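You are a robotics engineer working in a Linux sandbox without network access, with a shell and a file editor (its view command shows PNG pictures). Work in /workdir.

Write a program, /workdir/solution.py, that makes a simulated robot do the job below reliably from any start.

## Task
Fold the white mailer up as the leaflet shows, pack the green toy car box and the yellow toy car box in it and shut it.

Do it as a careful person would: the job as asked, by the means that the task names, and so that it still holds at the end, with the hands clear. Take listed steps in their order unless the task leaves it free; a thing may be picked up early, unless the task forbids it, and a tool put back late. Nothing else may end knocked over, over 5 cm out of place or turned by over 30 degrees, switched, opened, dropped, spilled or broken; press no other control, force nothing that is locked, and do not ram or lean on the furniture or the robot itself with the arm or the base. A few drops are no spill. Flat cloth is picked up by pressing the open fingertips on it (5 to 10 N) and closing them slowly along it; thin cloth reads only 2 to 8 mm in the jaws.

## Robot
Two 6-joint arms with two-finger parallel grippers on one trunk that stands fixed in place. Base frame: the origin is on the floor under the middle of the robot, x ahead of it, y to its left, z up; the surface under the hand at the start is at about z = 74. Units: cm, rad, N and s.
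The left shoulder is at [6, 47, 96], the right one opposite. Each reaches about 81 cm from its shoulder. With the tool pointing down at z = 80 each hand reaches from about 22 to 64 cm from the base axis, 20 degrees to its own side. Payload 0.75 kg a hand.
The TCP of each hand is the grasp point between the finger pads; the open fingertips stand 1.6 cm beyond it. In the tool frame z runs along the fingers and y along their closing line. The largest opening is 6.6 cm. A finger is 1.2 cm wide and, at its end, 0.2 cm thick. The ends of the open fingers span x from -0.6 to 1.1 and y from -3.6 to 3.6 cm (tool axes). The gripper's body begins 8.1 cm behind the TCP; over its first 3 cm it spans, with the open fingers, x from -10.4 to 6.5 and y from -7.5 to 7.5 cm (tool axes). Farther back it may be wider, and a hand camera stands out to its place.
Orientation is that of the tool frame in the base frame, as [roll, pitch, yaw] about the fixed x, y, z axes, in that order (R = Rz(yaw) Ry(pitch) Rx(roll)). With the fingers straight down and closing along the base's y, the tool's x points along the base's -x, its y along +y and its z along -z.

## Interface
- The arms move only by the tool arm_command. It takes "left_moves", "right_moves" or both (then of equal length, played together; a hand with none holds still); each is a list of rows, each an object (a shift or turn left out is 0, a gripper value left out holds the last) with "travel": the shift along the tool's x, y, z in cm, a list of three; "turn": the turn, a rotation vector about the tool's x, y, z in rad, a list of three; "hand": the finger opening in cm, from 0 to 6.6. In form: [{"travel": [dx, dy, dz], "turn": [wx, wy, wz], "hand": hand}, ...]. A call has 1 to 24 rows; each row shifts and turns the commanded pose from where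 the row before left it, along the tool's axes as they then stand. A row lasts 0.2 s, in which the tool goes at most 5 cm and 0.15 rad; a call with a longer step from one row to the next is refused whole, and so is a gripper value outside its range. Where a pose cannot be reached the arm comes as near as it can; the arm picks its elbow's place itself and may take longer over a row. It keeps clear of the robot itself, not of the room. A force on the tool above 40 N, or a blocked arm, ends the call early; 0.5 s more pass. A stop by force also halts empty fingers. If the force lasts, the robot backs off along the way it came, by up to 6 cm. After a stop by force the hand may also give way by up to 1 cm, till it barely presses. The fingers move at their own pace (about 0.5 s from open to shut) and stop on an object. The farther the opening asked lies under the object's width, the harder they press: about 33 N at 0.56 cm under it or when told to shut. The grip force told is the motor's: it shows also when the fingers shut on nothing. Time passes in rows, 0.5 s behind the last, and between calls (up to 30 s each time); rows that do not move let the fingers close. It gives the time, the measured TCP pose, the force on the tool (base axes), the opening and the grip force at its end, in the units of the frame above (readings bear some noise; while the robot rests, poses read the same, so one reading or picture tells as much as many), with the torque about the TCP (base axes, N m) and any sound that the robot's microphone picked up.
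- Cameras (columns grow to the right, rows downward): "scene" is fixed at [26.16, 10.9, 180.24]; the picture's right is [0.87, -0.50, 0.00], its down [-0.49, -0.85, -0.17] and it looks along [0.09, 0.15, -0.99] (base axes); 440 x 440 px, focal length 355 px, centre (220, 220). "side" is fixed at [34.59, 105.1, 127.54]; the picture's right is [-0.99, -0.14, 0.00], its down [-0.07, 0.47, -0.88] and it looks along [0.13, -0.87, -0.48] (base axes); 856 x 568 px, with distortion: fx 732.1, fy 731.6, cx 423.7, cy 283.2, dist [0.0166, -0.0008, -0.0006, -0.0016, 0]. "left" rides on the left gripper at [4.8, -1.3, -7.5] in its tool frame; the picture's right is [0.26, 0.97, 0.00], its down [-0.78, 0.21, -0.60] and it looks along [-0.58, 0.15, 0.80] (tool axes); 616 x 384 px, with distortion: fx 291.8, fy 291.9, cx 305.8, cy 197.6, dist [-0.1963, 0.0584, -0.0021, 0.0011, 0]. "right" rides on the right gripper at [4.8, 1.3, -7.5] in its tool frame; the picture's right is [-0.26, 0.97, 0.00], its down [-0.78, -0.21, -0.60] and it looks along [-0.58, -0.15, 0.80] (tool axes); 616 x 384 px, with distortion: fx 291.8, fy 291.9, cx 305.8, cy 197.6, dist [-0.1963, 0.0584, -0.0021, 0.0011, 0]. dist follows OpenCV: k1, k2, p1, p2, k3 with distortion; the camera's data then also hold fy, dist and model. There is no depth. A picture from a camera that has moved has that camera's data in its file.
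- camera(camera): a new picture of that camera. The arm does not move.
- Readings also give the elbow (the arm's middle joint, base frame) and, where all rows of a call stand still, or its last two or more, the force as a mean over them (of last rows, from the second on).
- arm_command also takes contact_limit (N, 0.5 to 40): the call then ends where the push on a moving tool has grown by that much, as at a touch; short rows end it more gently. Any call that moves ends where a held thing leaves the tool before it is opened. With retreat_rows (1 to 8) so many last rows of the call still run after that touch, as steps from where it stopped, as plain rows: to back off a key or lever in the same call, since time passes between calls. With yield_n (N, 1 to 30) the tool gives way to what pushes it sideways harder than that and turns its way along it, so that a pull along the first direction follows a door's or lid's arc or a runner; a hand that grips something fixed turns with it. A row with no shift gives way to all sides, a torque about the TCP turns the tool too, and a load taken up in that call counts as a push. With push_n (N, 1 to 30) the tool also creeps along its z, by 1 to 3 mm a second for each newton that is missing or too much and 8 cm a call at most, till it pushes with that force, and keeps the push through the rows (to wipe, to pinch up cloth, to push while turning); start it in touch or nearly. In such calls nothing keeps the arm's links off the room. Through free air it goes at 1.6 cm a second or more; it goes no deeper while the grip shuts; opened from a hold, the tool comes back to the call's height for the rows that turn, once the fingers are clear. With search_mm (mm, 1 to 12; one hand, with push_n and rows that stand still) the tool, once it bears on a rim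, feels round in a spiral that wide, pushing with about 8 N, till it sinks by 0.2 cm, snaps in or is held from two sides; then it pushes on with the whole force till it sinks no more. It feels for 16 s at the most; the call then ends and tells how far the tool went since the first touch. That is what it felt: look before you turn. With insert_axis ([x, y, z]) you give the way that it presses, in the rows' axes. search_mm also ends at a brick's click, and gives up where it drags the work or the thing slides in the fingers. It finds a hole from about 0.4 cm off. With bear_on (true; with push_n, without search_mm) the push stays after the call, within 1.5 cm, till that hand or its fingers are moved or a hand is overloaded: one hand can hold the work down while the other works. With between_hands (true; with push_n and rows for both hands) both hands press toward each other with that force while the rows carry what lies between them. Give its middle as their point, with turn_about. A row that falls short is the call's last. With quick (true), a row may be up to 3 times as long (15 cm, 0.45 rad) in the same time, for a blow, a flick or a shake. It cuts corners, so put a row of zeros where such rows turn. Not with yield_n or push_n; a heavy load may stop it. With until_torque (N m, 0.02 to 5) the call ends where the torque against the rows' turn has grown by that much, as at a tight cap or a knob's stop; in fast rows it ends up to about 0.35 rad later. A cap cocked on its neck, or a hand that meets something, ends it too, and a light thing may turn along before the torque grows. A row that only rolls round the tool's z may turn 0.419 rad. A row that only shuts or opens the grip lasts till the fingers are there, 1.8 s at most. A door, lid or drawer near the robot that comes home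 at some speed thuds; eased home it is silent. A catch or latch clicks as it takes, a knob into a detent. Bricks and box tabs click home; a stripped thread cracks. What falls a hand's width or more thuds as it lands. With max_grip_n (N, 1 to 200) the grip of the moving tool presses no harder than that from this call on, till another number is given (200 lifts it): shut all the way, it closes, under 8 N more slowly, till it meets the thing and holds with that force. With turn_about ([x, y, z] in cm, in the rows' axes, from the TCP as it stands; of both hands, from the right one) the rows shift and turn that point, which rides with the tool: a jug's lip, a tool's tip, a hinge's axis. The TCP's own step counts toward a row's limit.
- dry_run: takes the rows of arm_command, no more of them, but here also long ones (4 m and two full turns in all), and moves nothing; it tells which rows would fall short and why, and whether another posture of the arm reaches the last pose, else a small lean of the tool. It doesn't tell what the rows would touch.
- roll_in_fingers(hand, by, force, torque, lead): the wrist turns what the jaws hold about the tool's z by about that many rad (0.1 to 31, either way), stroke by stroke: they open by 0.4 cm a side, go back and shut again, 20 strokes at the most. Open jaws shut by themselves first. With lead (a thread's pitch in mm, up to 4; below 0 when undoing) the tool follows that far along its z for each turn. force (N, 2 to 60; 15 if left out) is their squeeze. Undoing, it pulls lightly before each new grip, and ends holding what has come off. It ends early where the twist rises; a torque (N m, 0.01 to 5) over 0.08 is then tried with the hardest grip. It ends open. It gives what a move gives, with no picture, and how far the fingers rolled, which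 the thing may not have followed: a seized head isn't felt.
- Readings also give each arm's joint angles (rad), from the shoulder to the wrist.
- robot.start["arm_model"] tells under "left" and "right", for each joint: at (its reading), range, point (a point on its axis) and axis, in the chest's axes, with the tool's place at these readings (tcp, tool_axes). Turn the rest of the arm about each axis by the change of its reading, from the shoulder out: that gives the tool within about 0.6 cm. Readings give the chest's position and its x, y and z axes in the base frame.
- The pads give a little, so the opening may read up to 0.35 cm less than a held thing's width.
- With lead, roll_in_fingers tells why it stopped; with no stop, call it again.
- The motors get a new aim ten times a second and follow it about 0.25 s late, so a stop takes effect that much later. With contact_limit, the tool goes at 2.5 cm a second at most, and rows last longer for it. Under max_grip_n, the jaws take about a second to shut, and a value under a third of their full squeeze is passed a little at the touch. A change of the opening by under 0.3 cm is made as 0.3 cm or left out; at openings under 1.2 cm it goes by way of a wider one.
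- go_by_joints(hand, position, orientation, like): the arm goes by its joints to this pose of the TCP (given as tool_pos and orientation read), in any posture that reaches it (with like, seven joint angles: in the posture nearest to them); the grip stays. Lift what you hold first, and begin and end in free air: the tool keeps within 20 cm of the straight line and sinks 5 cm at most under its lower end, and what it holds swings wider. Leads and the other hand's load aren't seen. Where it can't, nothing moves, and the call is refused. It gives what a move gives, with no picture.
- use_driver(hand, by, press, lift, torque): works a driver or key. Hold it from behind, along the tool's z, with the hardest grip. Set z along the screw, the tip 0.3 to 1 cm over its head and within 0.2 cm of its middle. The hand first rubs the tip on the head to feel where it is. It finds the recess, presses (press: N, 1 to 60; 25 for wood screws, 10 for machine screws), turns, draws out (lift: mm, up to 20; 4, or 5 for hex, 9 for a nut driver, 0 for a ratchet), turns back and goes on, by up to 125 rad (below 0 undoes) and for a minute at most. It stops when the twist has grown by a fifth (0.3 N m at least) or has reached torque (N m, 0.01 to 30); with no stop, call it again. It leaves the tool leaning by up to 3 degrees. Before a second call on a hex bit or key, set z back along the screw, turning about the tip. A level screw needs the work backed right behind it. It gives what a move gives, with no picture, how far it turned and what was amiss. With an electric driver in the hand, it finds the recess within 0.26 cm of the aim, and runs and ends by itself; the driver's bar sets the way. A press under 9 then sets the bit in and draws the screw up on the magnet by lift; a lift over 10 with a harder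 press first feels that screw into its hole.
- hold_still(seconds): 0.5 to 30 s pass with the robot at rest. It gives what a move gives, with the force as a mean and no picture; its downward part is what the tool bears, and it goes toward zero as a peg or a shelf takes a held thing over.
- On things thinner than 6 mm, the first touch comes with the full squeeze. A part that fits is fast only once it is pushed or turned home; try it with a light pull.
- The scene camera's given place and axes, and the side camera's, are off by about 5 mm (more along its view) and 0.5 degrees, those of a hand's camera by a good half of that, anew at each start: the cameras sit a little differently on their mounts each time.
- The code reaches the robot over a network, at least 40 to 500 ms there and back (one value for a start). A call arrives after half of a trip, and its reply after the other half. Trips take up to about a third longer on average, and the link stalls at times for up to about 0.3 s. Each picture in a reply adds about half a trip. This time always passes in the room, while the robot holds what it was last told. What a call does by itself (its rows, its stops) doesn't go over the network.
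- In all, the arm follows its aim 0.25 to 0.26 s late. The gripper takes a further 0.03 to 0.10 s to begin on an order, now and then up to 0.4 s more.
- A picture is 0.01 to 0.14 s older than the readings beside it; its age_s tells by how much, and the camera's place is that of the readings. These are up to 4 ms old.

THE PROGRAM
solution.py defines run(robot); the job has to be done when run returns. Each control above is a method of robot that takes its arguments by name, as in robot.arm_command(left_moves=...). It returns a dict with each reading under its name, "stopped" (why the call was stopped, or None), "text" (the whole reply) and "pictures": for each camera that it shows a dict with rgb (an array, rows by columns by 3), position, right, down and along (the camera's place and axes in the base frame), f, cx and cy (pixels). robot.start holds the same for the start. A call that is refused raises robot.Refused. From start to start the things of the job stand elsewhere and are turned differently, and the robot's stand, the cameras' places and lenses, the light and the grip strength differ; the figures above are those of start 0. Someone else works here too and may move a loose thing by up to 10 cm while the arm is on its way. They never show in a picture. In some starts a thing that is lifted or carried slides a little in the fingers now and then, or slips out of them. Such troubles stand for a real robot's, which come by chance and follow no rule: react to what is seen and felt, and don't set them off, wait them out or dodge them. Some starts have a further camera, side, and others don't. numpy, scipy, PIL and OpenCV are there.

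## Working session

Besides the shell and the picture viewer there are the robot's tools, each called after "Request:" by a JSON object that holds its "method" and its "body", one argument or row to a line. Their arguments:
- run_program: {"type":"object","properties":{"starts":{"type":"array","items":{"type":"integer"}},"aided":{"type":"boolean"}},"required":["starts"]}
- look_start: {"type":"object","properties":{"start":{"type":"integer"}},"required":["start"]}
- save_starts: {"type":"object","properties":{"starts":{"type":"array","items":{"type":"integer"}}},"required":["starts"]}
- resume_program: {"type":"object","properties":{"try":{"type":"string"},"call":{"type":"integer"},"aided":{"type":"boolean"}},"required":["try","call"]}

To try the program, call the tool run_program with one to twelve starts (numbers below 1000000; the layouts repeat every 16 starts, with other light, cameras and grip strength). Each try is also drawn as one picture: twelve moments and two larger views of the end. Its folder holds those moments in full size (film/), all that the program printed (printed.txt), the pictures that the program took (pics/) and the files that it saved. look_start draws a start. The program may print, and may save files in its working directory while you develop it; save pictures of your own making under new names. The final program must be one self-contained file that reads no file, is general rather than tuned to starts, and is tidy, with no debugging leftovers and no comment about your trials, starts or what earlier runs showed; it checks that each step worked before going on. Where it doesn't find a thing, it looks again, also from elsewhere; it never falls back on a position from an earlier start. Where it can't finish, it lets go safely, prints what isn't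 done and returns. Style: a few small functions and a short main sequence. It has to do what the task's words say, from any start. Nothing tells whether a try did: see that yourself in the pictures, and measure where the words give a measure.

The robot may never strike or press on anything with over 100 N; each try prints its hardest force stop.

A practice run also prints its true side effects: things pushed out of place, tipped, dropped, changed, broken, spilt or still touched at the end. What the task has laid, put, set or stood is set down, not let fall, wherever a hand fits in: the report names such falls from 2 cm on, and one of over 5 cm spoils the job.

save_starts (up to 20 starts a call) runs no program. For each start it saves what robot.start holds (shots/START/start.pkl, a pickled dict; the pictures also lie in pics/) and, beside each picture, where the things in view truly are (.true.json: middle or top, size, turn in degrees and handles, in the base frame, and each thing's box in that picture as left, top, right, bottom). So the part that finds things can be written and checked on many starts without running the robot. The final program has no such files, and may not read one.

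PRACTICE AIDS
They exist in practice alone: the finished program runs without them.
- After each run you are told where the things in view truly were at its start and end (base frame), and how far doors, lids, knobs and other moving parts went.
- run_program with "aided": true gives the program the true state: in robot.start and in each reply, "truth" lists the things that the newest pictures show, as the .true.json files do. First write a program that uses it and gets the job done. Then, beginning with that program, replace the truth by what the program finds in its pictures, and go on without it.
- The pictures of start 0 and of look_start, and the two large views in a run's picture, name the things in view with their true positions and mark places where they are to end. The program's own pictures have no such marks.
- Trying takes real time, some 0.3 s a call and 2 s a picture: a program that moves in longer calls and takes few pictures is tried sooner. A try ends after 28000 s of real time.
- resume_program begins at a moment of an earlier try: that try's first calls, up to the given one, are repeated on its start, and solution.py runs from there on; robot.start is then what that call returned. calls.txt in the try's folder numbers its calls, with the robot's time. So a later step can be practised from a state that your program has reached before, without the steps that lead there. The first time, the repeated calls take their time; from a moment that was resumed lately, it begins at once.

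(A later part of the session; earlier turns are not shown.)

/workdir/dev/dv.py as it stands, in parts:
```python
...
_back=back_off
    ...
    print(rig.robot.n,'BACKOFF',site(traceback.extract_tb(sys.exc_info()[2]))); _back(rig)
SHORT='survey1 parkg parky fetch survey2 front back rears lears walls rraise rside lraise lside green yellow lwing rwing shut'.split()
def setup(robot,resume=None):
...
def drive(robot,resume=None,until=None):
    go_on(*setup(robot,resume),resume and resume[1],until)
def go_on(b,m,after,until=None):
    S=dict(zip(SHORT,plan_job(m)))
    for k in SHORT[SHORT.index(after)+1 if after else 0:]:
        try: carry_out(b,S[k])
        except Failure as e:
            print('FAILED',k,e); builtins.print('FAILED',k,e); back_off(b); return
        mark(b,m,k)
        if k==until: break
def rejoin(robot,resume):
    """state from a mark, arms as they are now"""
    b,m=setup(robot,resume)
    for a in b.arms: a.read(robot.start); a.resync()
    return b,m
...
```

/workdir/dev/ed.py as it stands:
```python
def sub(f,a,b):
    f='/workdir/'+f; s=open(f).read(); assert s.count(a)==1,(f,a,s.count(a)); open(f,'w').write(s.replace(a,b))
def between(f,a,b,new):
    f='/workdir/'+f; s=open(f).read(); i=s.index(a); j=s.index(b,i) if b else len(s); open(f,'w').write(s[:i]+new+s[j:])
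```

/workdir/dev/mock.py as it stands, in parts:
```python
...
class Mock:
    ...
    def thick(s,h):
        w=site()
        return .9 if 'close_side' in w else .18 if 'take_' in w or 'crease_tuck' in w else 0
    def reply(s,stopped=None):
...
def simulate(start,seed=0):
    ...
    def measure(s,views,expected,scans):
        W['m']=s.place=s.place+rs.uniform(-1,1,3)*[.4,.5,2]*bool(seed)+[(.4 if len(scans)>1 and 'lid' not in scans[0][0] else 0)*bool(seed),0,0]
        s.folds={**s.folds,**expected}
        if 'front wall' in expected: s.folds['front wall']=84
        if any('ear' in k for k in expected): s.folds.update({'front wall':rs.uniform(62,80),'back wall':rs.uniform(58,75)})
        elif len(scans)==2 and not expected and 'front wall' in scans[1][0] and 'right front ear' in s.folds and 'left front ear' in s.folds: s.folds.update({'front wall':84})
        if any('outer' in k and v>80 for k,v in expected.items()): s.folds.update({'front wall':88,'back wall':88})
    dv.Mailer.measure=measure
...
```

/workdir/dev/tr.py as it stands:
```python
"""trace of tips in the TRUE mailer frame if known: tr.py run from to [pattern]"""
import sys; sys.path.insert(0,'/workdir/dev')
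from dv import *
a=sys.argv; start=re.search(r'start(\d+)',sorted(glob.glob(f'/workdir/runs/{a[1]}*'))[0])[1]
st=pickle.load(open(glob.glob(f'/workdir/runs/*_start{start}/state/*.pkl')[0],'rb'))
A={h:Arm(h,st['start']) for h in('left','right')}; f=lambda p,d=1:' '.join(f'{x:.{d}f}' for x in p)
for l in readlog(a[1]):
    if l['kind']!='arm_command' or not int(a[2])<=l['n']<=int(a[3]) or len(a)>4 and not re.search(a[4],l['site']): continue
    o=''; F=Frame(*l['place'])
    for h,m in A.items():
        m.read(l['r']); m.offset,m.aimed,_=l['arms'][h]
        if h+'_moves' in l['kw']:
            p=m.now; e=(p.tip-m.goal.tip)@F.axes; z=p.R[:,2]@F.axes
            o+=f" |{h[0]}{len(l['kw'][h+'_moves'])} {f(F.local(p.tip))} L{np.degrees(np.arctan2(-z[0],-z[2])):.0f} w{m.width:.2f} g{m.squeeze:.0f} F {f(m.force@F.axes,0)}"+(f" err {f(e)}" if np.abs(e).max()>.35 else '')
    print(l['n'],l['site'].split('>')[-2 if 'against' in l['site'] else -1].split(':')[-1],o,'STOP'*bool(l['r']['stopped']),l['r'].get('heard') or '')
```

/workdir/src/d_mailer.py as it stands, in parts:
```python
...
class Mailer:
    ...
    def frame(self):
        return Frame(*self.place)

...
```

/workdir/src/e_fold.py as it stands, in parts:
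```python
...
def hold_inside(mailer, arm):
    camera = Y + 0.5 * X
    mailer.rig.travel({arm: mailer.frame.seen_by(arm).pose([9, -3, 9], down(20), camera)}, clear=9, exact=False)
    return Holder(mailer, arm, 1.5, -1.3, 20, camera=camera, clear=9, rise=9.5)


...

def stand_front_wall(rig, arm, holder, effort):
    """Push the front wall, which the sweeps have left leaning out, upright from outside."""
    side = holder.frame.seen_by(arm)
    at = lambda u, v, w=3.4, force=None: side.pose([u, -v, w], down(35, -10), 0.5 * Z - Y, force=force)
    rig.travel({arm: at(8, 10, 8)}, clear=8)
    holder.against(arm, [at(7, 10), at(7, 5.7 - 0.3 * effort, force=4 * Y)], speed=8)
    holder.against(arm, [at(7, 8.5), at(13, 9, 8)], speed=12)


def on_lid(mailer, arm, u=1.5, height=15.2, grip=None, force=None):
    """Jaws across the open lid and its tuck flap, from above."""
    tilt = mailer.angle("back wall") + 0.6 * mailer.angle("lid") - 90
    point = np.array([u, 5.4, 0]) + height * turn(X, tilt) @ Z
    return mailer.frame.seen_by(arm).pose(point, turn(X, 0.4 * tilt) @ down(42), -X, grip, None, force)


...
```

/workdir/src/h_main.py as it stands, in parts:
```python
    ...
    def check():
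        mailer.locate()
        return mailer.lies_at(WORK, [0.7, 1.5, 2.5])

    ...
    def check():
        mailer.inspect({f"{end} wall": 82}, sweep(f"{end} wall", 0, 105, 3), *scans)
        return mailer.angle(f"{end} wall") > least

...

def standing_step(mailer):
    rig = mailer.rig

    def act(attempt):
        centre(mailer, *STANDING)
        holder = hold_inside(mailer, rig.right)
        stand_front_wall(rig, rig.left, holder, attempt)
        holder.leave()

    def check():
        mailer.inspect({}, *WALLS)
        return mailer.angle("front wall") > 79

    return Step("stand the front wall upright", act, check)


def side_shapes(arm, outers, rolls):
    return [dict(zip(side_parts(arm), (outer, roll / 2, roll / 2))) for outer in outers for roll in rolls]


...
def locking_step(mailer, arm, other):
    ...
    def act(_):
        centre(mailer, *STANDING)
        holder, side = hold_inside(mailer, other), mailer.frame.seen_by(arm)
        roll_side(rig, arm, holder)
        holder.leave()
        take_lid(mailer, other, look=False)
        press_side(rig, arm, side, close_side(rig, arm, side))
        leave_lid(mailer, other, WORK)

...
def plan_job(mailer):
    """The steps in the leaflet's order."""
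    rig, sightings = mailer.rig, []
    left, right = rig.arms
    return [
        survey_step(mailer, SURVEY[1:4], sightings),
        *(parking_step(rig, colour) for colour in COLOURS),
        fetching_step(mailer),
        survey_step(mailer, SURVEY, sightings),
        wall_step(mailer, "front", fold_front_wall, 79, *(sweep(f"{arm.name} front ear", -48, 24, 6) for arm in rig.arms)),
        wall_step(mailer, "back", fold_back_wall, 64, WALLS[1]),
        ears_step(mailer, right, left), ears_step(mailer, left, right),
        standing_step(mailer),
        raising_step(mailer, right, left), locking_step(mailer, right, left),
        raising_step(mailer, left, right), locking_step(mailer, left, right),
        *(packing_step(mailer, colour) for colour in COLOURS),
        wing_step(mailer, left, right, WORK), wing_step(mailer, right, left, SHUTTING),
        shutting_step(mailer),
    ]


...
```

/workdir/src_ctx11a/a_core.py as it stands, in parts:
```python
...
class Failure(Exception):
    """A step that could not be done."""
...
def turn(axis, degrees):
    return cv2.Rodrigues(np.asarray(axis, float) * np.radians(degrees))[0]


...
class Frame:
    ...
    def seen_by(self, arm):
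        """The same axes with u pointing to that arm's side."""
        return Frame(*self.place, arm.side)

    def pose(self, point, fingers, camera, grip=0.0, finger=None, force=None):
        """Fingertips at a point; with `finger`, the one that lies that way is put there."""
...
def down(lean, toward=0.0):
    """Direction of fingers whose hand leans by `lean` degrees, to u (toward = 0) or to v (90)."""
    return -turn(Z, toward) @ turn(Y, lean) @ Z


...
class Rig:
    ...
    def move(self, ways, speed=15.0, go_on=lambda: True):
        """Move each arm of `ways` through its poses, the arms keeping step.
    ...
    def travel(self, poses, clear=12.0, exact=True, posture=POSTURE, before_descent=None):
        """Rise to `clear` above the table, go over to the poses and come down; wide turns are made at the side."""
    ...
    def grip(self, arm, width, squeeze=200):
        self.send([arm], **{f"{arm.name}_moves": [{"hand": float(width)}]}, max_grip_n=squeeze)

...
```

Request:
{"method": "resume_program", "body": {
  "try": "057_start15",
  "call": 279,
  "aided": true
}}

```text
start 15: the program crashed; ended at 774 s after 72 calls; force stops 0; side effects: swap mailer lid is still touched; swap mailer flap is still touched; swap mailer right side is still touched; swap mailer right inner is still touched; picture: runs/059_start15/film.png
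truly, at the start (base frame, cm): white mailer middle [33.2, 21.7, 74.1], turned -116.0 degrees; green toy car box middle [27.2, 47.6, 74.9], turned 12.0 degrees; white mailer inside top [33.5, 21.5, 74.3], turned -116.0 degrees; yellow toy car box middle [37.9, -6.8, 74.9], turned -40.0 degrees; white mailer left front ear middle [30.4, 35.1, 74.1], turned to -0.0 degrees (shut 90.0, open 0.0); white mailer left wall top middle [39.8, 35.5, 74.1], turned to 0.0 degrees (shut 90.0, open 0.0); white mailer left inner wall middle [41.2, 38.5, 74.1], turned to 0.0 degrees (shut 90.0, open 0.0); white mailer left outer wall middle [38.3, 32.4, 74.1], turned to -0.0 degrees (shut 90.0, open 0.0); white mailer right inner wall middle [25.1, 4.9, 74.1], turned to 0.0 degrees (shut 90.0, open 0.0); white mailer right wall top middle [26.6, 7.9, 74.1], turned to 0.0 degrees (shut 90.0, open 0.0); white mailer right outer wall middle [28.0, 10.9, 74.1], turned to -0.0 degrees (shut 90.0, open 0.0); white mailer right back ear middle [36.0, 8.3, 74.1], turned to 0.0 degrees (shut 90.0, open 0.0); white mailer left back ear middle [45.4, 27.9, 74.1], turned to 0.0 degrees (shut 90.0, open 0.0); white mailer front wall middle [25.6, 25.3, 74.1], turned to 0.0 degrees (shut 90.0, open 0.0); white mailer right lid wing middle [44.0, 5.5, 74.1], turned to 0.0 degrees (shut 90.0, open 0.0); white mailer right front ear middle [21.0, 15.5, 74.1], turned to -0.0 degrees (shut 90.0, open 0.0)
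truly, at the end (base frame, cm): white mailer middle [39.3, 6.4, 74.1], turned -93.0 degrees; green toy car box middle [27.2, 47.6, 74.9], turned 12.0 degrees; white mailer inside top [39.7, 6.4, 74.3], turned -93.0 degrees; yellow toy car box middle [50.6, -25.2, 74.9], turned -11.0 degrees; white mailer right wall top middle [38.9, -2.3, 80.6], turned to 31.4 degrees (shut 90.0, open 0.0); white mailer right inner wall middle [39.0, -0.4, 78.3], turned to 115.8 degrees (shut 90.0, open 0.0); white mailer right outer wall middle [38.9, -2.4, 77.2], turned to 89.5 degrees (shut 90.0, open 0.0); white mailer right front ear middle [34.5, -1.9, 77.8], turned to 89.3 degrees (shut 90.0, open 0.0); white mailer tuck flap middle [46.0, 6.1, 93.3], turned to 1.0 degrees (shut 90.0, open 0.0); white mailer lid middle [45.9, 6.1, 85.4], turned to 8.6 degrees (shut 90.0, open 0.0); white mailer right back ear middle [42.5, -2.2, 77.4], turned to 90.9 degrees (shut 90.0, open 0.0); white mailer left lid wing middle [46.1, 16.0, 85.4], turned to 5.7 degrees (shut 90.0, open 0.0); white mailer right lid wing middle [45.4, -3.8, 85.4], turned to 0.0 degrees (shut 90.0, open 0.0); white mailer front wall middle [32.7, 6.8, 76.9], turned to 65.6 degrees (shut 90.0, open 0.0); white mailer back wall middle [45.2, 6.1, 77.2], turned to 80.2 degrees (shut 90.0, open 0.0); white mailer left back ear middle [43.3, 15.2, 77.4], turned to 79.5 degrees (shut 90.0, open 0.0)
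truly, parts that move: white mailer left front ear turns from 90 (shut) to 0 (open) degrees: -0 at the start, -61.6 to 172 on the way, 92.1 at the end; white mailer left wall top turns from 90 (shut) to 0 (open) degrees: 0 at the start, 0 to 0.7 on the way, 0.7 at the end; white mailer left inner wall turns from 90 (shut) to 0 (open) degrees: 0 at the start, 0 to 0.1 on the way, 0.1 at the end; white mailer left outer wall turns from 90 (shut) to 0 (open) degrees: -0 at the start, -0.1 to 3.2 on the way, 0 at the end; white mailer right inner wall turns from 90 (shut) to 0 (open) degrees: 0 at the start, -0.1 to 118.9 on the way, 115.8 at the end; white mailer right wall top turns from 90 (shut) to 0 (open) degrees: 0 at the start, -2.5 to 42 on the way, 31.4 at the end; white mailer right outer wall turns from 90 (shut) to 0 (open) degrees: -0 at the start, -0 to 102.1 on the way, 89.5 at the end; white mailer right back ear turns from 90 (shut) to 0 (open) degrees: 0 at the start, -47.6 to 172 on the way, 90.9 at the end
Traceback (most recent call last):
  File "solution.py", line 13, in run
    dv.press_side(b, arm, side, dv.close_side(b, arm, side))
                                ~~~~~~~~~~~~~^^^^^^^^^^^^^^
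  File "/workdir/dev/dv.py", line 108, in g
    r=f(rig,arm,*a); c=rig.robot
  File "/workdir/src/e_fold.py", line 288, in close_side
    raise Failure("the inner wall did not come against the outer wall")
dv.Failure: the inner wall did not come against the outer wall
```

```bash
cd /workdir; python dev/summ.py 059; grep -h "_side " runs/059*/dev.txt | cut -c1-150; grep -h "lears\|walls" -B1 runs/05[67]*/dev.txt | grep -o "fw[0-9]*" | tr '\n' ' '
```

```text
059_start15 flick riw6/5 raise[25,9,9,68,62] [39.1 4.9 -94] lbe80 lfe92 lwg6-6 bw63 fw68 rbe94 riw9 rwt9 row25 rfe92+5 <rraise 309> roll[101,25,19,67,62]
300 raise_side [17.28 -0.63 11.07] lean 18 w6.59 g0 F [-5.  5. -2.] [25.0, 9.2, 8.7, 67.7, 62.2] clicks 0
326 roll_side [ 7.37 -2.46  6.94] lean 43 w2.81 g0 F [ 2. -1.  1.] [101.3, 24.9, 19.2, 66.8, 62.1] clicks 0
fw71 fw84 fw72 fw84 fw68 fw84 fw72 fw87 fw71 fw81 fw70 fw87 fw71 fw87 fw66 fw84 fw69 fw85 fw68 fw83 fw70 fw85 
```

```bash
cd /workdir; python - <<'E'
import sys; sys.path.insert(0,'dev')
from ed import *
between('src/e_fold.py','def stand_front_wall(','def on_lid(','''class WallHolder(Holder):
    """Jaws that hold the front wall upright, so that its ear stops the side wall."""

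    def __init__(self, mailer, arm):
        self.rig, self.frame, self.arm = mailer.rig, mailer.frame, arm
        self.pose = self.at(1, -5.3, 3)._replace(force=-10 * Z)
        self.rig.travel({arm: self.at(4, -6.4, 9, OPEN)}, clear=9, before_descent=mailer.confirm)
        self.rig.move({arm: [self.at(1, -6.4, 3), self.at(1, -5.6, 3, 1.5)]}, speed=6)
        self.rig.grip(arm, 0)
        if not 0.08 < arm.width < 0.8:
            raise Failure("the front wall is not between the jaws")
        self.rig.move({arm: self.pose}, speed=3)

    def at(self, u, v, w, grip=None):
        return self.frame.seen_by(self.arm).pose([u, v, w], turn(X, -2) @ down(28), -X, grip)

    def leave(self):
        self.rig.move({self.arm: self.at(1, -5.4, 3)})
        self.rig.grip(self.arm, 3.5)
        self.rig.move({self.arm: [self.at(4, -5.8, 9), self.at(13, -5, 15)]})


''')
between('src/h_main.py','def standing_step(','def side_shapes(','')
sub('src/h_main.py','        standing_step(mailer),\n','')
sub('src/h_main.py','holder, side = hold_inside(mailer, other), mailer','holder, side = WallHolder(mailer, other), mailer')
sub('dev/dv.py',' walls rraise',' rraise')
sub('dev/mock.py',"""        elif len(scans)==2 and not expected and 'front wall' in scans[1][0] and 'right front ear' in s.folds and 'left front ear' in s.folds: s.folds.update({'front wall':84})\n""","")
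sub('dev/mock.py',"return .9 if 'close_side' in w else .18 if 'take_' in w","return .9 if 'close_side' in w else .18 if 'take_' in w or '__init__' in w")
E
CARDS=1 python dev/mock.py '[14]' 0 2>&1 | cut -c1-220 | grep -v "fold_ear\|wing\|shut_lid\|fold_back" | head -50
```

```text
[14] 72 fold_front_wall:101>against:40 ** MOCK {'hands': -0.7}
[14] 73 fold_front_wall:102 ** MOCK {'hands': -0.4}
[14] 74 fold_front_wall:102 ** MOCK {'hands': -0.4}
[14] 75 fold_front_wall:103>against:40 ** MOCK {'hands': -0.8}
[14] 227 roll_side:279>against:40 ** MOCK card r.rail-riw[0-3]0.3 of 4
[14] 238 close_side:286 ** MOCK card r.d405-rwg[6-12]0.3 r.d405-l[9-12]0.4 r.d405-t[10-12]0.7 of 13
[14] 239 close_side:288 ** MOCK card r.d405-l[0-0]0.4 r.d405-t[0-0]0.8 r.d405-rwg[0-0]0.2 of 1
[14] 240 close_side:288 ** MOCK card r.d405-l[0-0]0.4 r.d405-t[0-0]0.8 r.d405-rwg[0-0]0.2 of 1
[14] 241 close_side:288 ** MOCK card r.d405-l[0-0]0.4 r.d405-t[0-0]0.8 r.d405-rwg[0-0]0.3 of 1
[14] 242 close_side:288 ** MOCK card r.d405-l[0-0]0.3 r.d405-t[0-0]0.7 r.d405-rwg[0-0]0.3 of 1
[14] 243 close_side:290 ** MOCK card r.d405-l[0-0]0.3 r.d405-t[0-0]0.5 r.d405-rwg[0-0]0.3 of 1
[14] 244 close_side:291 ** MOCK card r.d405-l[0-0]0.3 r.d405-t[0-0]0.5 r.d405-rwg[0-0]0.3 of 1
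[14] 245 close_side:297 ** MOCK card r.d405-l[0-2]0.3 r.d405-t[0-2]0.6 r.d405-rwg[0-2]0.3 of 3
[14] 246 close_side:297 ** MOCK card r.d405-l[0-1]0.3 r.d405-t[0-1]0.7 r.d405-rwg[0-1]0.3 of 2
[14] 247 close_side:297 ** MOCK card r.d405-l[0-1]0.4 r.d405-t[0-0]0.9 r.d405-rwg[0-1]0.3 of 2
[14] 248 close_side:297 ** MOCK card r.d405-l[0-4]0.3 r.d405-rwg[0-4]0.3 r.d405-t[1-4]0.8 of 5
[14] 249 close_side:290 ** MOCK card r.d405-l[0-1]0.3 r.d405-t[0-1]0.5 r.d405-rwg[0-1]0.3 of 2
[14] 250 close_side:291 ** MOCK card r.d405-l[0-0]0.3 r.d405-t[0-0]0.5 r.d405-rwg[0-0]0.3 of 1
[14] 251 close_side:297 ** MOCK card r.d405-l[0-2]0.3 r.d405-t[0-2]0.6 r.d405-rwg[0-2]0.3 of 3
[14] 252 close_side:297 ** MOCK card r.d405-l[0-1]0.3 r.d405-t[0-1]0.7 r.d405-rwg[0-1]0.3 of 2
[14] 253 close_side:297 ** MOCK card r.d405-l[0-1]0.4 r.d405-t[0-0]0.9 r.d405-rwg[0-1]0.3 of 2
[14] 254 close_side:297 ** MOCK card r.d405-l[0-4]0.3 r.d405-rwg[0-4]0.3 r.d405-t[1-4]0.8 of 5
[14] 255 close_side:290 ** MOCK card r.d405-l[0-1]0.3 r.d405-t[0-1]0.5 r.d405-rwg[0-1]0.3 of 2
[14] 256 close_side:291 ** MOCK card r.d405-l[0-0]0.3 r.d405-t[0-0]0.5 r.d405-rwg[0-0]0.3 of 1
[14] 257 close_side:297 ** MOCK card r.d405-l[0-2]0.3 r.d405-t[0-2]0.6 r.d405-rwg[0-2]0.3 of 3
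[14] 258 close_side:297 ** MOCK card r.d405-l[0-1]0.3 r.d405-t[0-1]0.7 r.d405-rwg[0-1]0.3 of 2
[14] 259 close_side:297 ** MOCK card r.d405-l[0-1]0.4 r.d405-t[0-0]0.9 r.d405-rwg[0-1]0.3 of 2
[14] 260 close_side:297 ** MOCK card r.d405-l[0-4]0.3 r.d405-rwg[0-4]0.3 r.d405-t[1-4]0.8 of 5
[14] 261 press_side:309 ** MOCK card r.d405-l[0-0]0.3 r.d405-t[0-0]0.8 r.d405-rwg[0-0]0.3 of 1
[14] 262 press_side:310 ** MOCK card r.d405-l[0-0]0.7 r.d405-t[0-0]0.8 r.d405-rwg[0-0]0.6 of 5
[14] 281 hold_inside:52>__init__:36 ** MOCK card r.cam-rwt[3-4]0.7 r.cam-row[4-4]0.8 of 5
[14] 288 raise_side:244>flick:67>against:40 ** MOCK card r.cam-row[0-4]0.8 r.cam-rwt[0-4]0.7 of 5
[14] 289 raise_side:244>flick:69>against:40 ** MOCK card r.cam-row[0-1]0.8 r.cam-rwt[0-1]0.7 of 2
[14] 290 raise_side:244>flick:71>against:40 ** MOCK card r.cam-row[0-3]0.8 r.cam-rwt[0-3]0.7 of 4
[14] 292 raise_side:248>against:40 ** MOCK card r.cam-row[0-16]0.8 r.cam-rwt[0-16]0.7 of 17
[14] 293 raise_side:249>against:40 ** MOCK card r.cam-row[0-5]0.8 r.cam-rwt[0-5]0.7 of 6
[14] 294 leave:43 ** MOCK card r.cam-row[0-3]0.8 r.cam-rwt[0-3]0.7 of 4
[14] 313 roll_side:279>against:40 ** MOCK card l.rail-liw[0-3]0.3 of 4
[14] 323 close_side:286 ** MOCK card l.d405-lwg[6-12]0.3 l.d405-l[9-12]0.4 l.d405-t[10-12]0.7 of 13
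[14] 324 close_side:288 ** MOCK card l.d405-l[0-0]0.4 l.d405-t[0-0]0.8 l.d405-lwg[0-0]0.2 of 1
[14] 325 close_side:288 ** MOCK card l.d405-l[0-0]0.4 l.d405-t[0-0]0.8 l.d405-lwg[0-0]0.2 of 1
[14] 326 close_side:288 ** MOCK card l.d405-l[0-0]0.4 l.d405-t[0-0]0.8 l.d405-lwg[0-0]0.3 of 1
[14] 327 close_side:288 ** MOCK card l.d405-l[0-0]0.3 l.d405-t[0-0]0.7 l.d405-lwg[0-0]0.3 of 1
[14] 328 close_side:290 ** MOCK card l.d405-l[0-0]0.3 l.d405-t[0-0]0.5 l.d405-lwg[0-0]0.3 of 1
[14] 329 close_side:291 ** MOCK card l.d405-l[0-0]0.3 l.d405-t[0-0]0.5 l.d405-lwg[0-0]0.3 of 1
[14] 330 close_side:297 ** MOCK card l.d405-l[0-2]0.3 l.d405-t[0-2]0.6 l.d405-lwg[0-2]0.3 of 3
[14] 331 close_side:297 ** MOCK card l.d405-l[0-1]0.3 l.d405-t[0-1]0.7 l.d405-lwg[0-1]0.3 of 2
[14] 332 close_side:297 ** MOCK card l.d405-l[0-1]0.4 l.d405-t[0-0]0.9 l.d405-lwg[0-1]0.3 of 2
[14] 333 close_side:297 ** MOCK card l.d405-l[0-4]0.3 l.d405-lwg[0-4]0.3 l.d405-t[1-4]0.8 of 5
[14] 334 close_side:290 ** MOCK card l.d405-l[0-1]0.3 l.d405-t[0-1]0.5 l.d405-lwg[0-1]0.3 of 2
```

```bash
cd /workdir; cat > solution.py <<'E'
import sys; sys.path.insert(0,'/workdir/dev')
from dv import *
def run(robot): drive(robot,('059_start15','rraise'),'lside')
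E
```

```text
(no output)
```

Request:
{"method": "resume_program", "body": {
  "try": "059_start15",
  "call": 30,
  "aided": true
}}

```text
start 15: the program ran to its end; ended at 240 s after 74 calls; force stops 0; side effects: none; picture: runs/060_start15/film.png
truly, at the start (base frame, cm): white mailer middle [33.2, 21.7, 74.1], turned -116.0 degrees; green toy car box middle [27.2, 47.6, 74.9], turned 12.0 degrees; white mailer inside top [33.5, 21.5, 74.3], turned -116.0 degrees; yellow toy car box middle [37.9, -6.8, 74.9], turned -40.0 degrees; white mailer left front ear middle [30.4, 35.1, 74.1], turned to -0.0 degrees (shut 90.0, open 0.0); white mailer left wall top middle [39.8, 35.5, 74.1], turned to 0.0 degrees (shut 90.0, open 0.0); white mailer left inner wall middle [41.2, 38.5, 74.1], turned to 0.0 degrees (shut 90.0, open 0.0); white mailer left outer wall middle [38.3, 32.4, 74.1], turned to -0.0 degrees (shut 90.0, open 0.0); white mailer right inner wall middle [25.1, 4.9, 74.1], turned to 0.0 degrees (shut 90.0, open 0.0); white mailer right wall top middle [26.6, 7.9, 74.1], turned to 0.0 degrees (shut 90.0, open 0.0); white mailer right outer wall middle [28.0, 10.9, 74.1], turned to -0.0 degrees (shut 90.0, open 0.0); white mailer right back ear middle [36.0, 8.3, 74.1], turned to 0.0 degrees (shut 90.0, open 0.0); white mailer left back ear middle [45.4, 27.9, 74.1], turned to 0.0 degrees (shut 90.0, open 0.0); white mailer front wall middle [25.6, 25.3, 74.1], turned to 0.0 degrees (shut 90.0, open 0.0); white mailer right lid wing middle [44.0, 5.5, 74.1], turned to 0.0 degrees (shut 90.0, open 0.0); white mailer right front ear middle [21.0, 15.5, 74.1], turned to -0.0 degrees (shut 90.0, open 0.0)
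truly, at the end (base frame, cm): white mailer middle [33.2, 21.7, 74.1], turned -116.0 degrees; green toy car box middle [27.2, 47.6, 74.9], turned 12.0 degrees; white mailer inside top [33.5, 21.5, 74.3], turned -116.0 degrees; yellow toy car box middle [37.9, -6.8, 74.9], turned -40.0 degrees; white mailer left outer wall middle [38.3, 32.4, 74.1], turned to -0.0 degrees (shut 90.0, open 0.0); white mailer left wall top middle [39.8, 35.5, 74.1], turned to 0.0 degrees (shut 90.0, open 0.0); white mailer left back ear middle [45.4, 27.9, 74.1], turned to 0.0 degrees (shut 90.0, open 0.0); white mailer left inner wall middle [41.2, 38.5, 74.1], turned to 0.0 degrees (shut 90.0, open 0.0); white mailer left front ear middle [30.4, 35.1, 74.1], turned to -0.0 degrees (shut 90.0, open 0.0); white mailer back wall middle [40.8, 18.0, 74.1], turned to -0.0 degrees (shut 90.0, open 0.0); white mailer front wall middle [25.6, 25.3, 74.1], turned to 0.0 degrees (shut 90.0, open 0.0); white mailer left lid wing middle [52.6, 23.4, 74.1], turned to 0.0 degrees (shut 90.0, open 0.0); basket hoop middle [33.5, -38.5, 74.8], turned -90.0 degrees; white mailer lid middle [48.3, 14.4, 74.1], turned to -0.0 degrees (shut 90.0, open 0.0); press plunger middle [48.5, -40.7, 78.7], turned -90.0 degrees; white mailer right outer wall middle [28.0, 10.9, 74.1], turned to -0.0 degrees (shut 90.0, open 0.0)
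truly, parts that move: white mailer left front ear turns from 90 (shut) to 0 (open) degrees: -0 at the start, -0 to -0 on the way, -0 at the end; white mailer left wall top turns from 90 (shut) to 0 (open) degrees: 0 at the start, 0 to 0 on the way, 0 at the end; white mailer left inner wall turns from 90 (shut) to 0 (open) degrees: 0 at the start, 0 to 0 on the way, 0 at the end; white mailer left outer wall turns from 90 (shut) to 0 (open) degrees: -0 at the start, -0 to -0 on the way, -0 at the end; white mailer right inner wall turns from 90 (shut) to 0 (open) degrees: 0 at the start, 0 to 0 on the way, 0 at the end; white mailer right wall top turns from 90 (shut) to 0 (open) degrees: 0 at the start, 0 to 0 on the way, 0 at the end; white mailer right outer wall turns from 90 (shut) to 0 (open) degrees: -0 at the start, -0 to -0 on the way, -0 at the end; white mailer right back ear turns from 90 (shut) to 0 (open) degrees: 0 at the start, 0 to 0 on the way, 0 at the end
FAILED rside no success in 4 attempts
```

Request:
{"method": "resume_program", "body": {
  "try": "059_start15",
  "call": 309,
  "aided": true
}}

```text
start 15: the program ran to its end; ended at 976 s after 159 calls; force stops 0; side effects: none; picture: runs/061_start15/film.png
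truly, at the start (base frame, cm): white mailer middle [33.2, 21.7, 74.1], turned -116.0 degrees; green toy car box middle [27.2, 47.6, 74.9], turned 12.0 degrees; white mailer inside top [33.5, 21.5, 74.3], turned -116.0 degrees; yellow toy car box middle [37.9, -6.8, 74.9], turned -40.0 degrees; white mailer left front ear middle [30.4, 35.1, 74.1], turned to -0.0 degrees (shut 90.0, open 0.0); white mailer left wall top middle [39.8, 35.5, 74.1], turned to 0.0 degrees (shut 90.0, open 0.0); white mailer left inner wall middle [41.2, 38.5, 74.1], turned to 0.0 degrees (shut 90.0, open 0.0); white mailer left outer wall middle [38.3, 32.4, 74.1], turned to -0.0 degrees (shut 90.0, open 0.0); white mailer right inner wall middle [25.1, 4.9, 74.1], turned to 0.0 degrees (shut 90.0, open 0.0); white mailer right wall top middle [26.6, 7.9, 74.1], turned to 0.0 degrees (shut 90.0, open 0.0); white mailer right outer wall middle [28.0, 10.9, 74.1], turned to -0.0 degrees (shut 90.0, open 0.0); white mailer right back ear middle [36.0, 8.3, 74.1], turned to 0.0 degrees (shut 90.0, open 0.0); white mailer left back ear middle [45.4, 27.9, 74.1], turned to 0.0 degrees (shut 90.0, open 0.0); white mailer front wall middle [25.6, 25.3, 74.1], turned to 0.0 degrees (shut 90.0, open 0.0); white mailer right lid wing middle [44.0, 5.5, 74.1], turned to 0.0 degrees (shut 90.0, open 0.0); white mailer right front ear middle [21.0, 15.5, 74.1], turned to -0.0 degrees (shut 90.0, open 0.0)
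truly, at the end (base frame, cm): white mailer middle [37.5, 4.7, 74.1], turned -89.0 degrees; green toy car box middle [27.2, 47.6, 74.9], turned 12.0 degrees; white mailer inside top [37.9, 4.7, 74.3], turned -89.0 degrees; yellow toy car box middle [50.6, -25.2, 74.9], turned -11.0 degrees; white mailer left lid wing middle [42.5, 14.7, 85.5], turned to 6.7 degrees (shut 90.0, open 0.0); white mailer right lid wing middle [43.1, -5.1, 85.5], turned to 0.0 degrees (shut 90.0, open 0.0); white mailer right wall top middle [37.6, -3.8, 80.2], turned to 92.8 degrees (shut 90.0, open 0.0); white mailer left wall top middle [37.4, 13.2, 80.2], turned to 92.8 degrees (shut 90.0, open 0.0); white mailer right outer wall middle [37.6, -4.1, 77.2], turned to 89.6 degrees (shut 90.0, open 0.0); white mailer right front ear middle [34.6, -3.9, 77.1], turned to 89.5 degrees (shut 90.0, open 0.0); white mailer right inner wall middle [37.6, -3.4, 77.2], turned to 86.5 degrees (shut 90.0, open 0.0); white mailer left outer wall middle [37.3, 13.6, 77.2], turned to 89.6 degrees (shut 90.0, open 0.0); white mailer right back ear middle [40.6, -3.8, 77.0], turned to 89.5 degrees (shut 90.0, open 0.0); white mailer left back ear middle [40.3, 13.3, 77.0], turned to 89.5 degrees (shut 90.0, open 0.0); white mailer left inner wall middle [37.4, 12.8, 77.2], turned to 86.6 degrees (shut 90.0, open 0.0); white mailer left front ear middle [34.3, 13.2, 77.1], turned to 89.5 degrees (shut 90.0, open 0.0)
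truly, parts that move: white mailer left front ear turns from 90 (shut) to 0 (open) degrees: -0 at the start, -0 to 92.1 on the way, 89.5 at the end; white mailer left wall top turns from 90 (shut) to 0 (open) degrees: 0 at the start, 0 to 98.8 on the way, 92.8 at the end; white mailer left inner wall turns from 90 (shut) to 0 (open) degrees: 0 at the start, 0 to 109.4 on the way, 86.6 at the end; white mailer left outer wall turns from 90 (shut) to 0 (open) degrees: -0 at the start, -0 to 90.4 on the way, 89.6 at the end; white mailer right inner wall turns from 90 (shut) to 0 (open) degrees: 0 at the start, -0.1 to 109.1 on the way, 86.5 at the end; white mailer right wall top turns from 90 (shut) to 0 (open) degrees: 0 at the start, 0 to 94 on the way, 92.8 at the end; white mailer right outer wall turns from 90 (shut) to 0 (open) degrees: -0 at the start, -0 to 90.5 on the way, 89.6 at the end; white mailer right back ear turns from 90 (shut) to 0 (open) degrees: 0 at the start, 0 to 95.1 on the way, 89.5 at the end
```

```bash
cd /workdir; python dev/summ.py 061; python dev/tr.py 061 309 335 2>&1 | tail -3; sed -i "s#st=pickle.load(open(glob.glob(f'/workdir/runs/\*_start{start}/state/\*.pkl')\[0\],'rb'))#st=pickle.load(open(sorted(glob.glob(f'/workdir/runs/*_start{start}/state/*.pkl'))[-1],'rb'))#" dev/tr.py; cat > solution.py <<'E'
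import sys; sys.path.insert(0,'/workdir/dev')
from dv import *
def run(robot):
    b,m=rejoin(robot,('057_start15','rraise')); b.robot.n=386
    import dv
    dv._back(b)
    S=dict(zip(SHORT,plan_job(m))); S['rside'].check()
    go_on(b,m,'rraise','rside')
E
python dev/tr.py 061 309 335
```

```text
061_start15 roll[90,54,22,92,64] s s s s k2 close[90,80,100,87,88] press[90,93,86,88,88] [37.7 5.3 -90] lbe79 lfe92 lwg6-6 bw89 fw88 riw86 rwt93 <rside 374> flick liw7/8 raise[0,11,9,88,88] [37.8 5.4 -90] liw9 lwt11 low25 <lraise 405> roll[90,57,21,91,88] s k2 close[90,80,100,87,89] press[90,93,86,89,89] [37.5 4.7 -89] liw87 lwt93 <lside 468>
333 220  |l24 -15.1 11.4 16.6 L-42 w6.59 g0 F -2 -8 -1 err -0.5 -0.3 -0.2  
334 220  |l5 -13.6 13.6 16.7 L-42 w6.59 g0 F -3 -10 -0 err -0.6 -0.3 -0.3  
335 220  |l1 -12.4 12.7 15.9 L-42 w6.59 g0 F -1 -8 0 err 0.6 -1.2 -1.0  
310 194  |l3 -21.8 -4.9 13.8 L-20 w6.59 g0 F 1 5 -3  
311 194  |l24 -21.8 -5.2 13.7 L-26 w6.59 g0 F -1 -2 2  
312 194  |l7 -21.8 -5.1 13.8 L-28 w6.59 g0 F -0 1 1  
313 194  |l18 -3.7 -6.2 9.1 L-28 w6.59 g0 F -4 -3 1  
315 194  |l1 -4.0 -6.5 8.8 L-28 w6.59 g0 F 3 5 -3  
316 195  |l7 -1.0 -5.6 3.0 L-28 w1.52 g0 F -4 -6 2  
317 196  |l1 -1.0 -5.6 3.1 L-28 w0.18 g33 F -3 -4 3  
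318 199  |l2 -1.1 -5.5 3.0 L-28 w0.18 g33 F -5 -6 13  
319 274  |r3 22.7 -2.0 13.8 L20 w6.59 g0 F -3 5 -1 err 0.4 -0.1 -0.2  
320 274  |r20 22.5 -1.8 13.8 L30 w0.00 g26 F -3 4 -1  
321 274  |r6 24.1 -2.5 10.9 L30 w0.00 g26 F -1 -0 3  
322 274  |r1 24.1 -2.3 10.9 L30 w0.00 g26 F 0 0 -2  
323 275  |r4 23.0 -2.4 2.1 L40 w0.00 g26 F -1 1 2  
324 278  |l17 -1.0 -5.5 3.0 L-28 w0.18 g33 F -7 -5 13 |r17 8.5 -2.2 7.1 L48 w4.37 g0 F 6 -4 6 err -0.2 0.2 0.4  
325 279  |l4 -1.1 -5.5 3.0 L-28 w0.18 g33 F -3 -4 15 |r4 8.2 -1.9 6.4 L42 w2.81 g1 F 6 -2 2 err 0.2 0.5 0.4  
327 205  |l2 -1.1 -5.4 3.0 L-28 w0.18 g33 F 2 3 4  
328 206  |l1 -1.1 -5.4 3.0 L-28 w3.48 g0 F 0 2 -0  
329 207  |l7 -13.2 -5.2 14.7 L-27 w3.48 g0 F 2 5 -2  
330 220  |l1 -13.2 -5.2 15.8 L-28 w3.48 g0 F -1 -0 -3  
331 220  |l9 -21.8 -5.4 13.8 L-27 w3.48 g0 F 2 5 -1 err -0.2 -0.5 -0.2  
332 220  |l9 -21.8 -5.3 13.8 L-42 w6.59 g0 F -0 -4 1 err -0.1 -0.4 -0.2  
333 220  |l24 -15.1 11.4 16.6 L-42 w6.59 g0 F -2 -8 -1 err -0.5 -0.3 -0.2  
334 220  |l5 -13.6 13.6 16.7 L-42 w6.59 g0 F -3 -10 -0 err -0.6 -0.3 -0.3  
335 220  |l1 -12.4 12.7 15.9 L-42 w6.59 g0 F -1 -8 0 err 0.6 -1.2 -1.0  
```

Request:
{"method": "resume_program", "body": {
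  "try": "057_start15",
  "call": 386,
  "aided": true
}}

```text
start 15: the program ran to its end; ended at 1487 s after 333 calls; force stops 2, the hardest at 40 N; side effects: none; picture: runs/062_start15/film.png
truly, at the start (base frame, cm): white mailer middle [33.2, 21.7, 74.1], turned -116.0 degrees; green toy car box middle [27.2, 47.6, 74.9], turned 12.0 degrees; white mailer inside top [33.5, 21.5, 74.3], turned -116.0 degrees; yellow toy car box middle [37.9, -6.8, 74.9], turned -40.0 degrees; white mailer left front ear middle [30.4, 35.1, 74.1], turned to -0.0 degrees (shut 90.0, open 0.0); white mailer left wall top middle [39.8, 35.5, 74.1], turned to 0.0 degrees (shut 90.0, open 0.0); white mailer left inner wall middle [41.2, 38.5, 74.1], turned to 0.0 degrees (shut 90.0, open 0.0); white mailer left outer wall middle [38.3, 32.4, 74.1], turned to -0.0 degrees (shut 90.0, open 0.0); white mailer right inner wall middle [25.1, 4.9, 74.1], turned to 0.0 degrees (shut 90.0, open 0.0); white mailer right wall top middle [26.6, 7.9, 74.1], turned to 0.0 degrees (shut 90.0, open 0.0); white mailer right outer wall middle [28.0, 10.9, 74.1], turned to -0.0 degrees (shut 90.0, open 0.0); white mailer right back ear middle [36.0, 8.3, 74.1], turned to 0.0 degrees (shut 90.0, open 0.0); white mailer left back ear middle [45.4, 27.9, 74.1], turned to 0.0 degrees (shut 90.0, open 0.0); white mailer front wall middle [25.6, 25.3, 74.1], turned to 0.0 degrees (shut 90.0, open 0.0); white mailer right lid wing middle [44.0, 5.5, 74.1], turned to 0.0 degrees (shut 90.0, open 0.0); white mailer right front ear middle [21.0, 15.5, 74.1], turned to -0.0 degrees (shut 90.0, open 0.0)
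truly, at the end (base frame, cm): white mailer middle [35.9, 3.7, 74.1], turned -88.0 degrees; green toy car box middle [27.2, 47.6, 74.9], turned 12.0 degrees; white mailer inside top [36.3, 3.7, 74.3], turned -88.0 degrees; yellow toy car box middle [50.6, -25.2, 74.9], turned -11.0 degrees; white mailer right lid wing middle [43.8, -6.0, 85.3], turned to 0.0 degrees (shut 90.0, open 0.0); white mailer left lid wing middle [42.9, 13.8, 85.3], turned to 5.8 degrees (shut 90.0, open 0.0); white mailer right wall top middle [36.2, -8.0, 79.8], turned to 46.7 degrees (shut 90.0, open 0.0); white mailer right inner wall middle [36.1, -4.9, 80.5], turned to 64.7 degrees (shut 90.0, open 0.0); white mailer left inner wall middle [35.2, 22.3, 74.3], turned to 0.1 degrees (shut 90.0, open 0.0); white mailer right outer wall middle [36.2, -6.6, 76.8], turned to 61.3 degrees (shut 90.0, open 0.0); white mailer left wall top middle [35.3, 19.0, 74.2], turned to 0.5 degrees (shut 90.0, open 0.0); white mailer right back ear middle [39.9, -4.9, 77.5], turned to 83.7 degrees (shut 90.0, open 0.0); white mailer right front ear middle [32.7, -5.0, 77.3], turned to 89.3 degrees (shut 90.0, open 0.0); white mailer left back ear middle [39.3, 12.7, 77.5], turned to 79.0 degrees (shut 90.0, open 0.0); white mailer tuck flap middle [44.8, 4.0, 93.1], turned to -1.3 degrees (shut 90.0, open 0.0); white mailer left outer wall middle [35.4, 15.6, 74.2], turned to 0.6 degrees (shut 90.0, open 0.0)
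truly, parts that move: white mailer left front ear turns from 90 (shut) to 0 (open) degrees: -0 at the start, -0 to 92.1 on the way, 91.3 at the end; white mailer left wall top turns from 90 (shut) to 0 (open) degrees: 0 at the start, 0 to 0.6 on the way, 0.5 at the end; white mailer left inner wall turns from 90 (shut) to 0 (open) degrees: 0 at the start, 0 to 0.1 on the way, 0.1 at the end; white mailer left outer wall turns from 90 (shut) to 0 (open) degrees: -0 at the start, -0 to 0.6 on the way, 0.6 at the end; white mailer right inner wall turns from 90 (shut) to 0 (open) degrees: 0 at the start, 0 to 120.7 on the way, 64.7 at the end; white mailer right wall top turns from 90 (shut) to 0 (open) degrees: 0 at the start, 0 to 94 on the way, 46.7 at the end; white mailer right outer wall turns from 90 (shut) to 0 (open) degrees: -0 at the start, -0 to 105.2 on the way, 61.3 at the end; white mailer right back ear turns from 90 (shut) to 0 (open) degrees: 0 at the start, 0 to 154.4 on the way, 83.7 at the end
FAILED rside no success in 4 attempts
```

```bash
cd /workdir; python dev/summ.py 062; python dev/tr.py 062 405 480 'roll|close|press|take_lid' | cut -c1-150 | head -60
```

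```text
062_start15 [39.6 6.3 -93] lbe79 lfe92 lwg6-6 bw78 fw64 l4 rbe94 riw46-6 rwt31+9 row61 rfe92 [38.6 5.3 -88] roll[90,37,51,92,75] close[90,61,118,83,85] press[57,34,71,83,83] [37.1 5.4 -90] [0.6 0.2 1.1] fw83 riw71-41 row57-13 roll[91,57,56,92,79] 
  the inner wall did not come against the outer wall B541 close_side:301
  [34.7 5 -87] [0.5 0.1 1.1] bw75 rbe84 riw64 rwt46+14 row61 [37.4 4.8 -90] bw78 roll[90,65,49,92,77] 
  the inner wall did not come against the outer wall B621 close_side:301
  [35 4.3 -88] [0.6 0.2 1.2] rwt46+14 [37.3 4.8 -90] roll[90,63,40,92,78] 
  !681 close_side:286 stopped in row 9 (right hand): force 40 N (the rea
  the inner wall did not come against the outer wall B704 close_side:301
  [35.9 3.7 -88] [0.5 0.2 0.8] riw65-5 rwt47+13 
  FAILED rside no success in 4 attempts B715 BACKOFF
 
405 220  |l1 -13.1 7.8 18.6 L-42 w6.59 g0 F 1 8 -1  
406 221  |l12 -1.5 7.6 15.1 L-42 w1.48 g0 F -4 -5 1  
407 222  |l1 -1.4 7.6 15.2 L-42 w0.18 g32 F -3 -4 1  
408 226  |l2 -1.6 6.2 15.3 L-42 w0.18 g33 F 4 7 4  
428 274  |r3 22.5 -4.0 14.1 L20 w6.55 g0 F -3 6 -2  
429 274  |r18 22.1 -4.1 13.9 L30 w0.00 g23 F -2 5 -2  
430 274  |r6 23.6 -2.5 11.1 L30 w0.00 g24 F -0 -0 3 err -0.4 -0.1 0.1  
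431 274  |r1 24.1 -2.2 10.9 L30 w0.00 g23 F -3 5 -3  
432 275  |r4 23.0 -2.3 2.1 L40 w0.00 g22 F -1 2 2  
433 278  |l17 -1.0 -5.5 3.0 L-28 w0.18 g33 F -6 -5 14 |r17 7.8 -2.4 8.1 L49 w4.37 g0 F 4 -3 6 err -0.9 -0.0 1.4  
434 279  |l4 -1.0 -5.5 3.0 L-28 w0.18 g33 F -3 -3 13 |r4 8.1 -2.4 6.3 L42 w2.81 g0 F 2 -1 -2  
439 220  |l1 -13.1 -4.7 15.9 L-28 w3.48 g0 F 1 1 -4  
440 220  |l19 -13.0 7.9 19.0 L-42 w6.59 g0 F -2 -6 1  
441 220  |l1 -13.0 7.6 18.7 L-42 w6.59 g0 F 0 0 2  
442 221  |l12 -1.5 7.3 14.9 L-42 w1.48 g0 F -4 -5 0  
443 222  |l1 -1.4 7.2 15.0 L-42 w0.18 g33 F -4 -5 2  
444 226  |l2 -1.6 6.1 15.0 L-42 w0.18 g33 F 5 6 3  
445 286  |r13 6.7 -0.8 2.0 L3 w3.96 g0 F 7 -4 2  
446 288  |r1 6.9 -0.7 2.1 L0 w3.37 g1 F 6 -4 3 err -0.4 0.0 0.5  
447 288  |r1 7.2 -0.7 2.1 L-2 w2.77 g1 F 7 -4 1 err -0.4 0.1 0.6  
448 288  |r1 7.4 -0.7 2.1 L-1 w2.22 g1 F -8 4 -4 err -0.5 0.0 0.5  
449 288  |r1 7.8 -0.7 2.1 L1 w1.70 g0 F -6 3 -4 err -0.4 0.0 0.5  
450 290  |r1 7.9 -0.9 2.2 L4 w1.33 g0 F -9 5 -4 err -0.4 -0.1 0.5  
451 291  |r1 7.9 -0.9 2.2 L4 w0.89 g11 F -9 4 0 err -0.4 -0.1 0.5  
452 297  |r3 8.0 -0.8 1.8 L3 w0.93 g13 F 8 -3 18 err 0.0 -0.0 0.4  
453 297  |r2 7.9 -0.7 1.3 L1 w0.93 g12 F 6 -5 19  
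454 297  |r2 7.9 -0.7 0.8 L-2 w0.93 g12 F 5 -2 19  
455 297  |r5 7.9 -1.2 0.8 L0 w0.89 g11 F -8 4 0 err -0.0 -0.4 -0.4  
456 290  |r2 7.8 -0.9 2.1 L4 w1.29 g0 F -10 4 -4 err -0.5 -0.1 0.3  
457 291  |r1 8.0 -0.9 2.0 L4 w0.89 g22 F -8 5 0 err -0.4 -0.1 0.3  
458 297  |r3 8.0 -0.9 1.7 L3 w0.85 g22 F 8 -7 17  
459 297  |r2 7.9 -0.8 1.7 L0 w0.85 g21 F 10 -8 25 err -0.1 -0.1 0.6  
460 297  |r2 7.8 -0.7 1.6 L-2 w0.85 g21 F 11 -8 28 err -0.1 0.0 0.8  
461 297  |r5 7.8 -0.8 1.6 L1 w0.81 g21 F -6 4 -0 err -0.2 -0.0 0.4  
462 290  |r2 7.8 -0.9 2.1 L4 w1.37 g2 F -9 5 -5 err -0.5 -0.1 0.4  
463 291  |r1 7.9 -0.9 2.1 L4 w0.85 g23 F -9 5 0 err -0.5 -0.1 0.3  
464 297  |r3 7.9 -0.9 2.0 L3 w0.85 g23 F 12 -9 22 err 0.0 -0.1 0.6  
465 297  |r2 7.8 -0.8 1.9 L1 w0.85 g21 F 14 -11 28 err -0.1 -0.0 0.8  
466 297  |r2 7.8 -0.7 1.9 L-2 w0.85 g22 F 13 -10 30 err -0.1 0.1 1.1  
467 297  |r5 7.7 -0.7 1.9 L1 w0.81 g22 F -4 1 2 err -0.2 0.0 0.7  
469 309  |r1 7.5 -0.7 1.9 L1 w2.85 g1 F -7 2 -1 err -0.4 0.1 0.7  
470 310  |r5 7.5 -1.7 8.4 L1 w2.81 g0 F -0 0 -3 err -0.1 -0.1 0.6  
471 311  |r2 7.4 -1.6 7.6 L1 w0.26 g0 F -0 1 2  
472 316  |r7 7.5 -1.6 6.9 L1 w0.26 g0 F 2 -1 20 err -0.1 0.0 0.5  
473 317  |r7 7.3 -1.7 7.9 L1 w0.26 g0 F 0 -1 -4 err -0.3 -0.1 0.6  
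474 316  |r7 7.2 -1.5 6.9 L1 w0.26 g0 F 0 1 21 err -0.2 0.1 0.5  
475 317  |r7 7.1 -1.7 7.7 L1 w0.26 g0 F 1 0 -5 err -0.3 -0.0 0.4  
476 316  |r8 7.2 -1.6 6.9 L1 w0.30 g1 F 4 -1 23 err -0.3 0.0 0.5  
477 317  |r8 7.2 -1.6 7.9 L1 w0.26 g0 F -3 0 -3 err -0.3 0.1 0.6  
478 318  |r7 16.6 -1.4 10.2 L1 w0.00 g26 F -7 5 -2  
```

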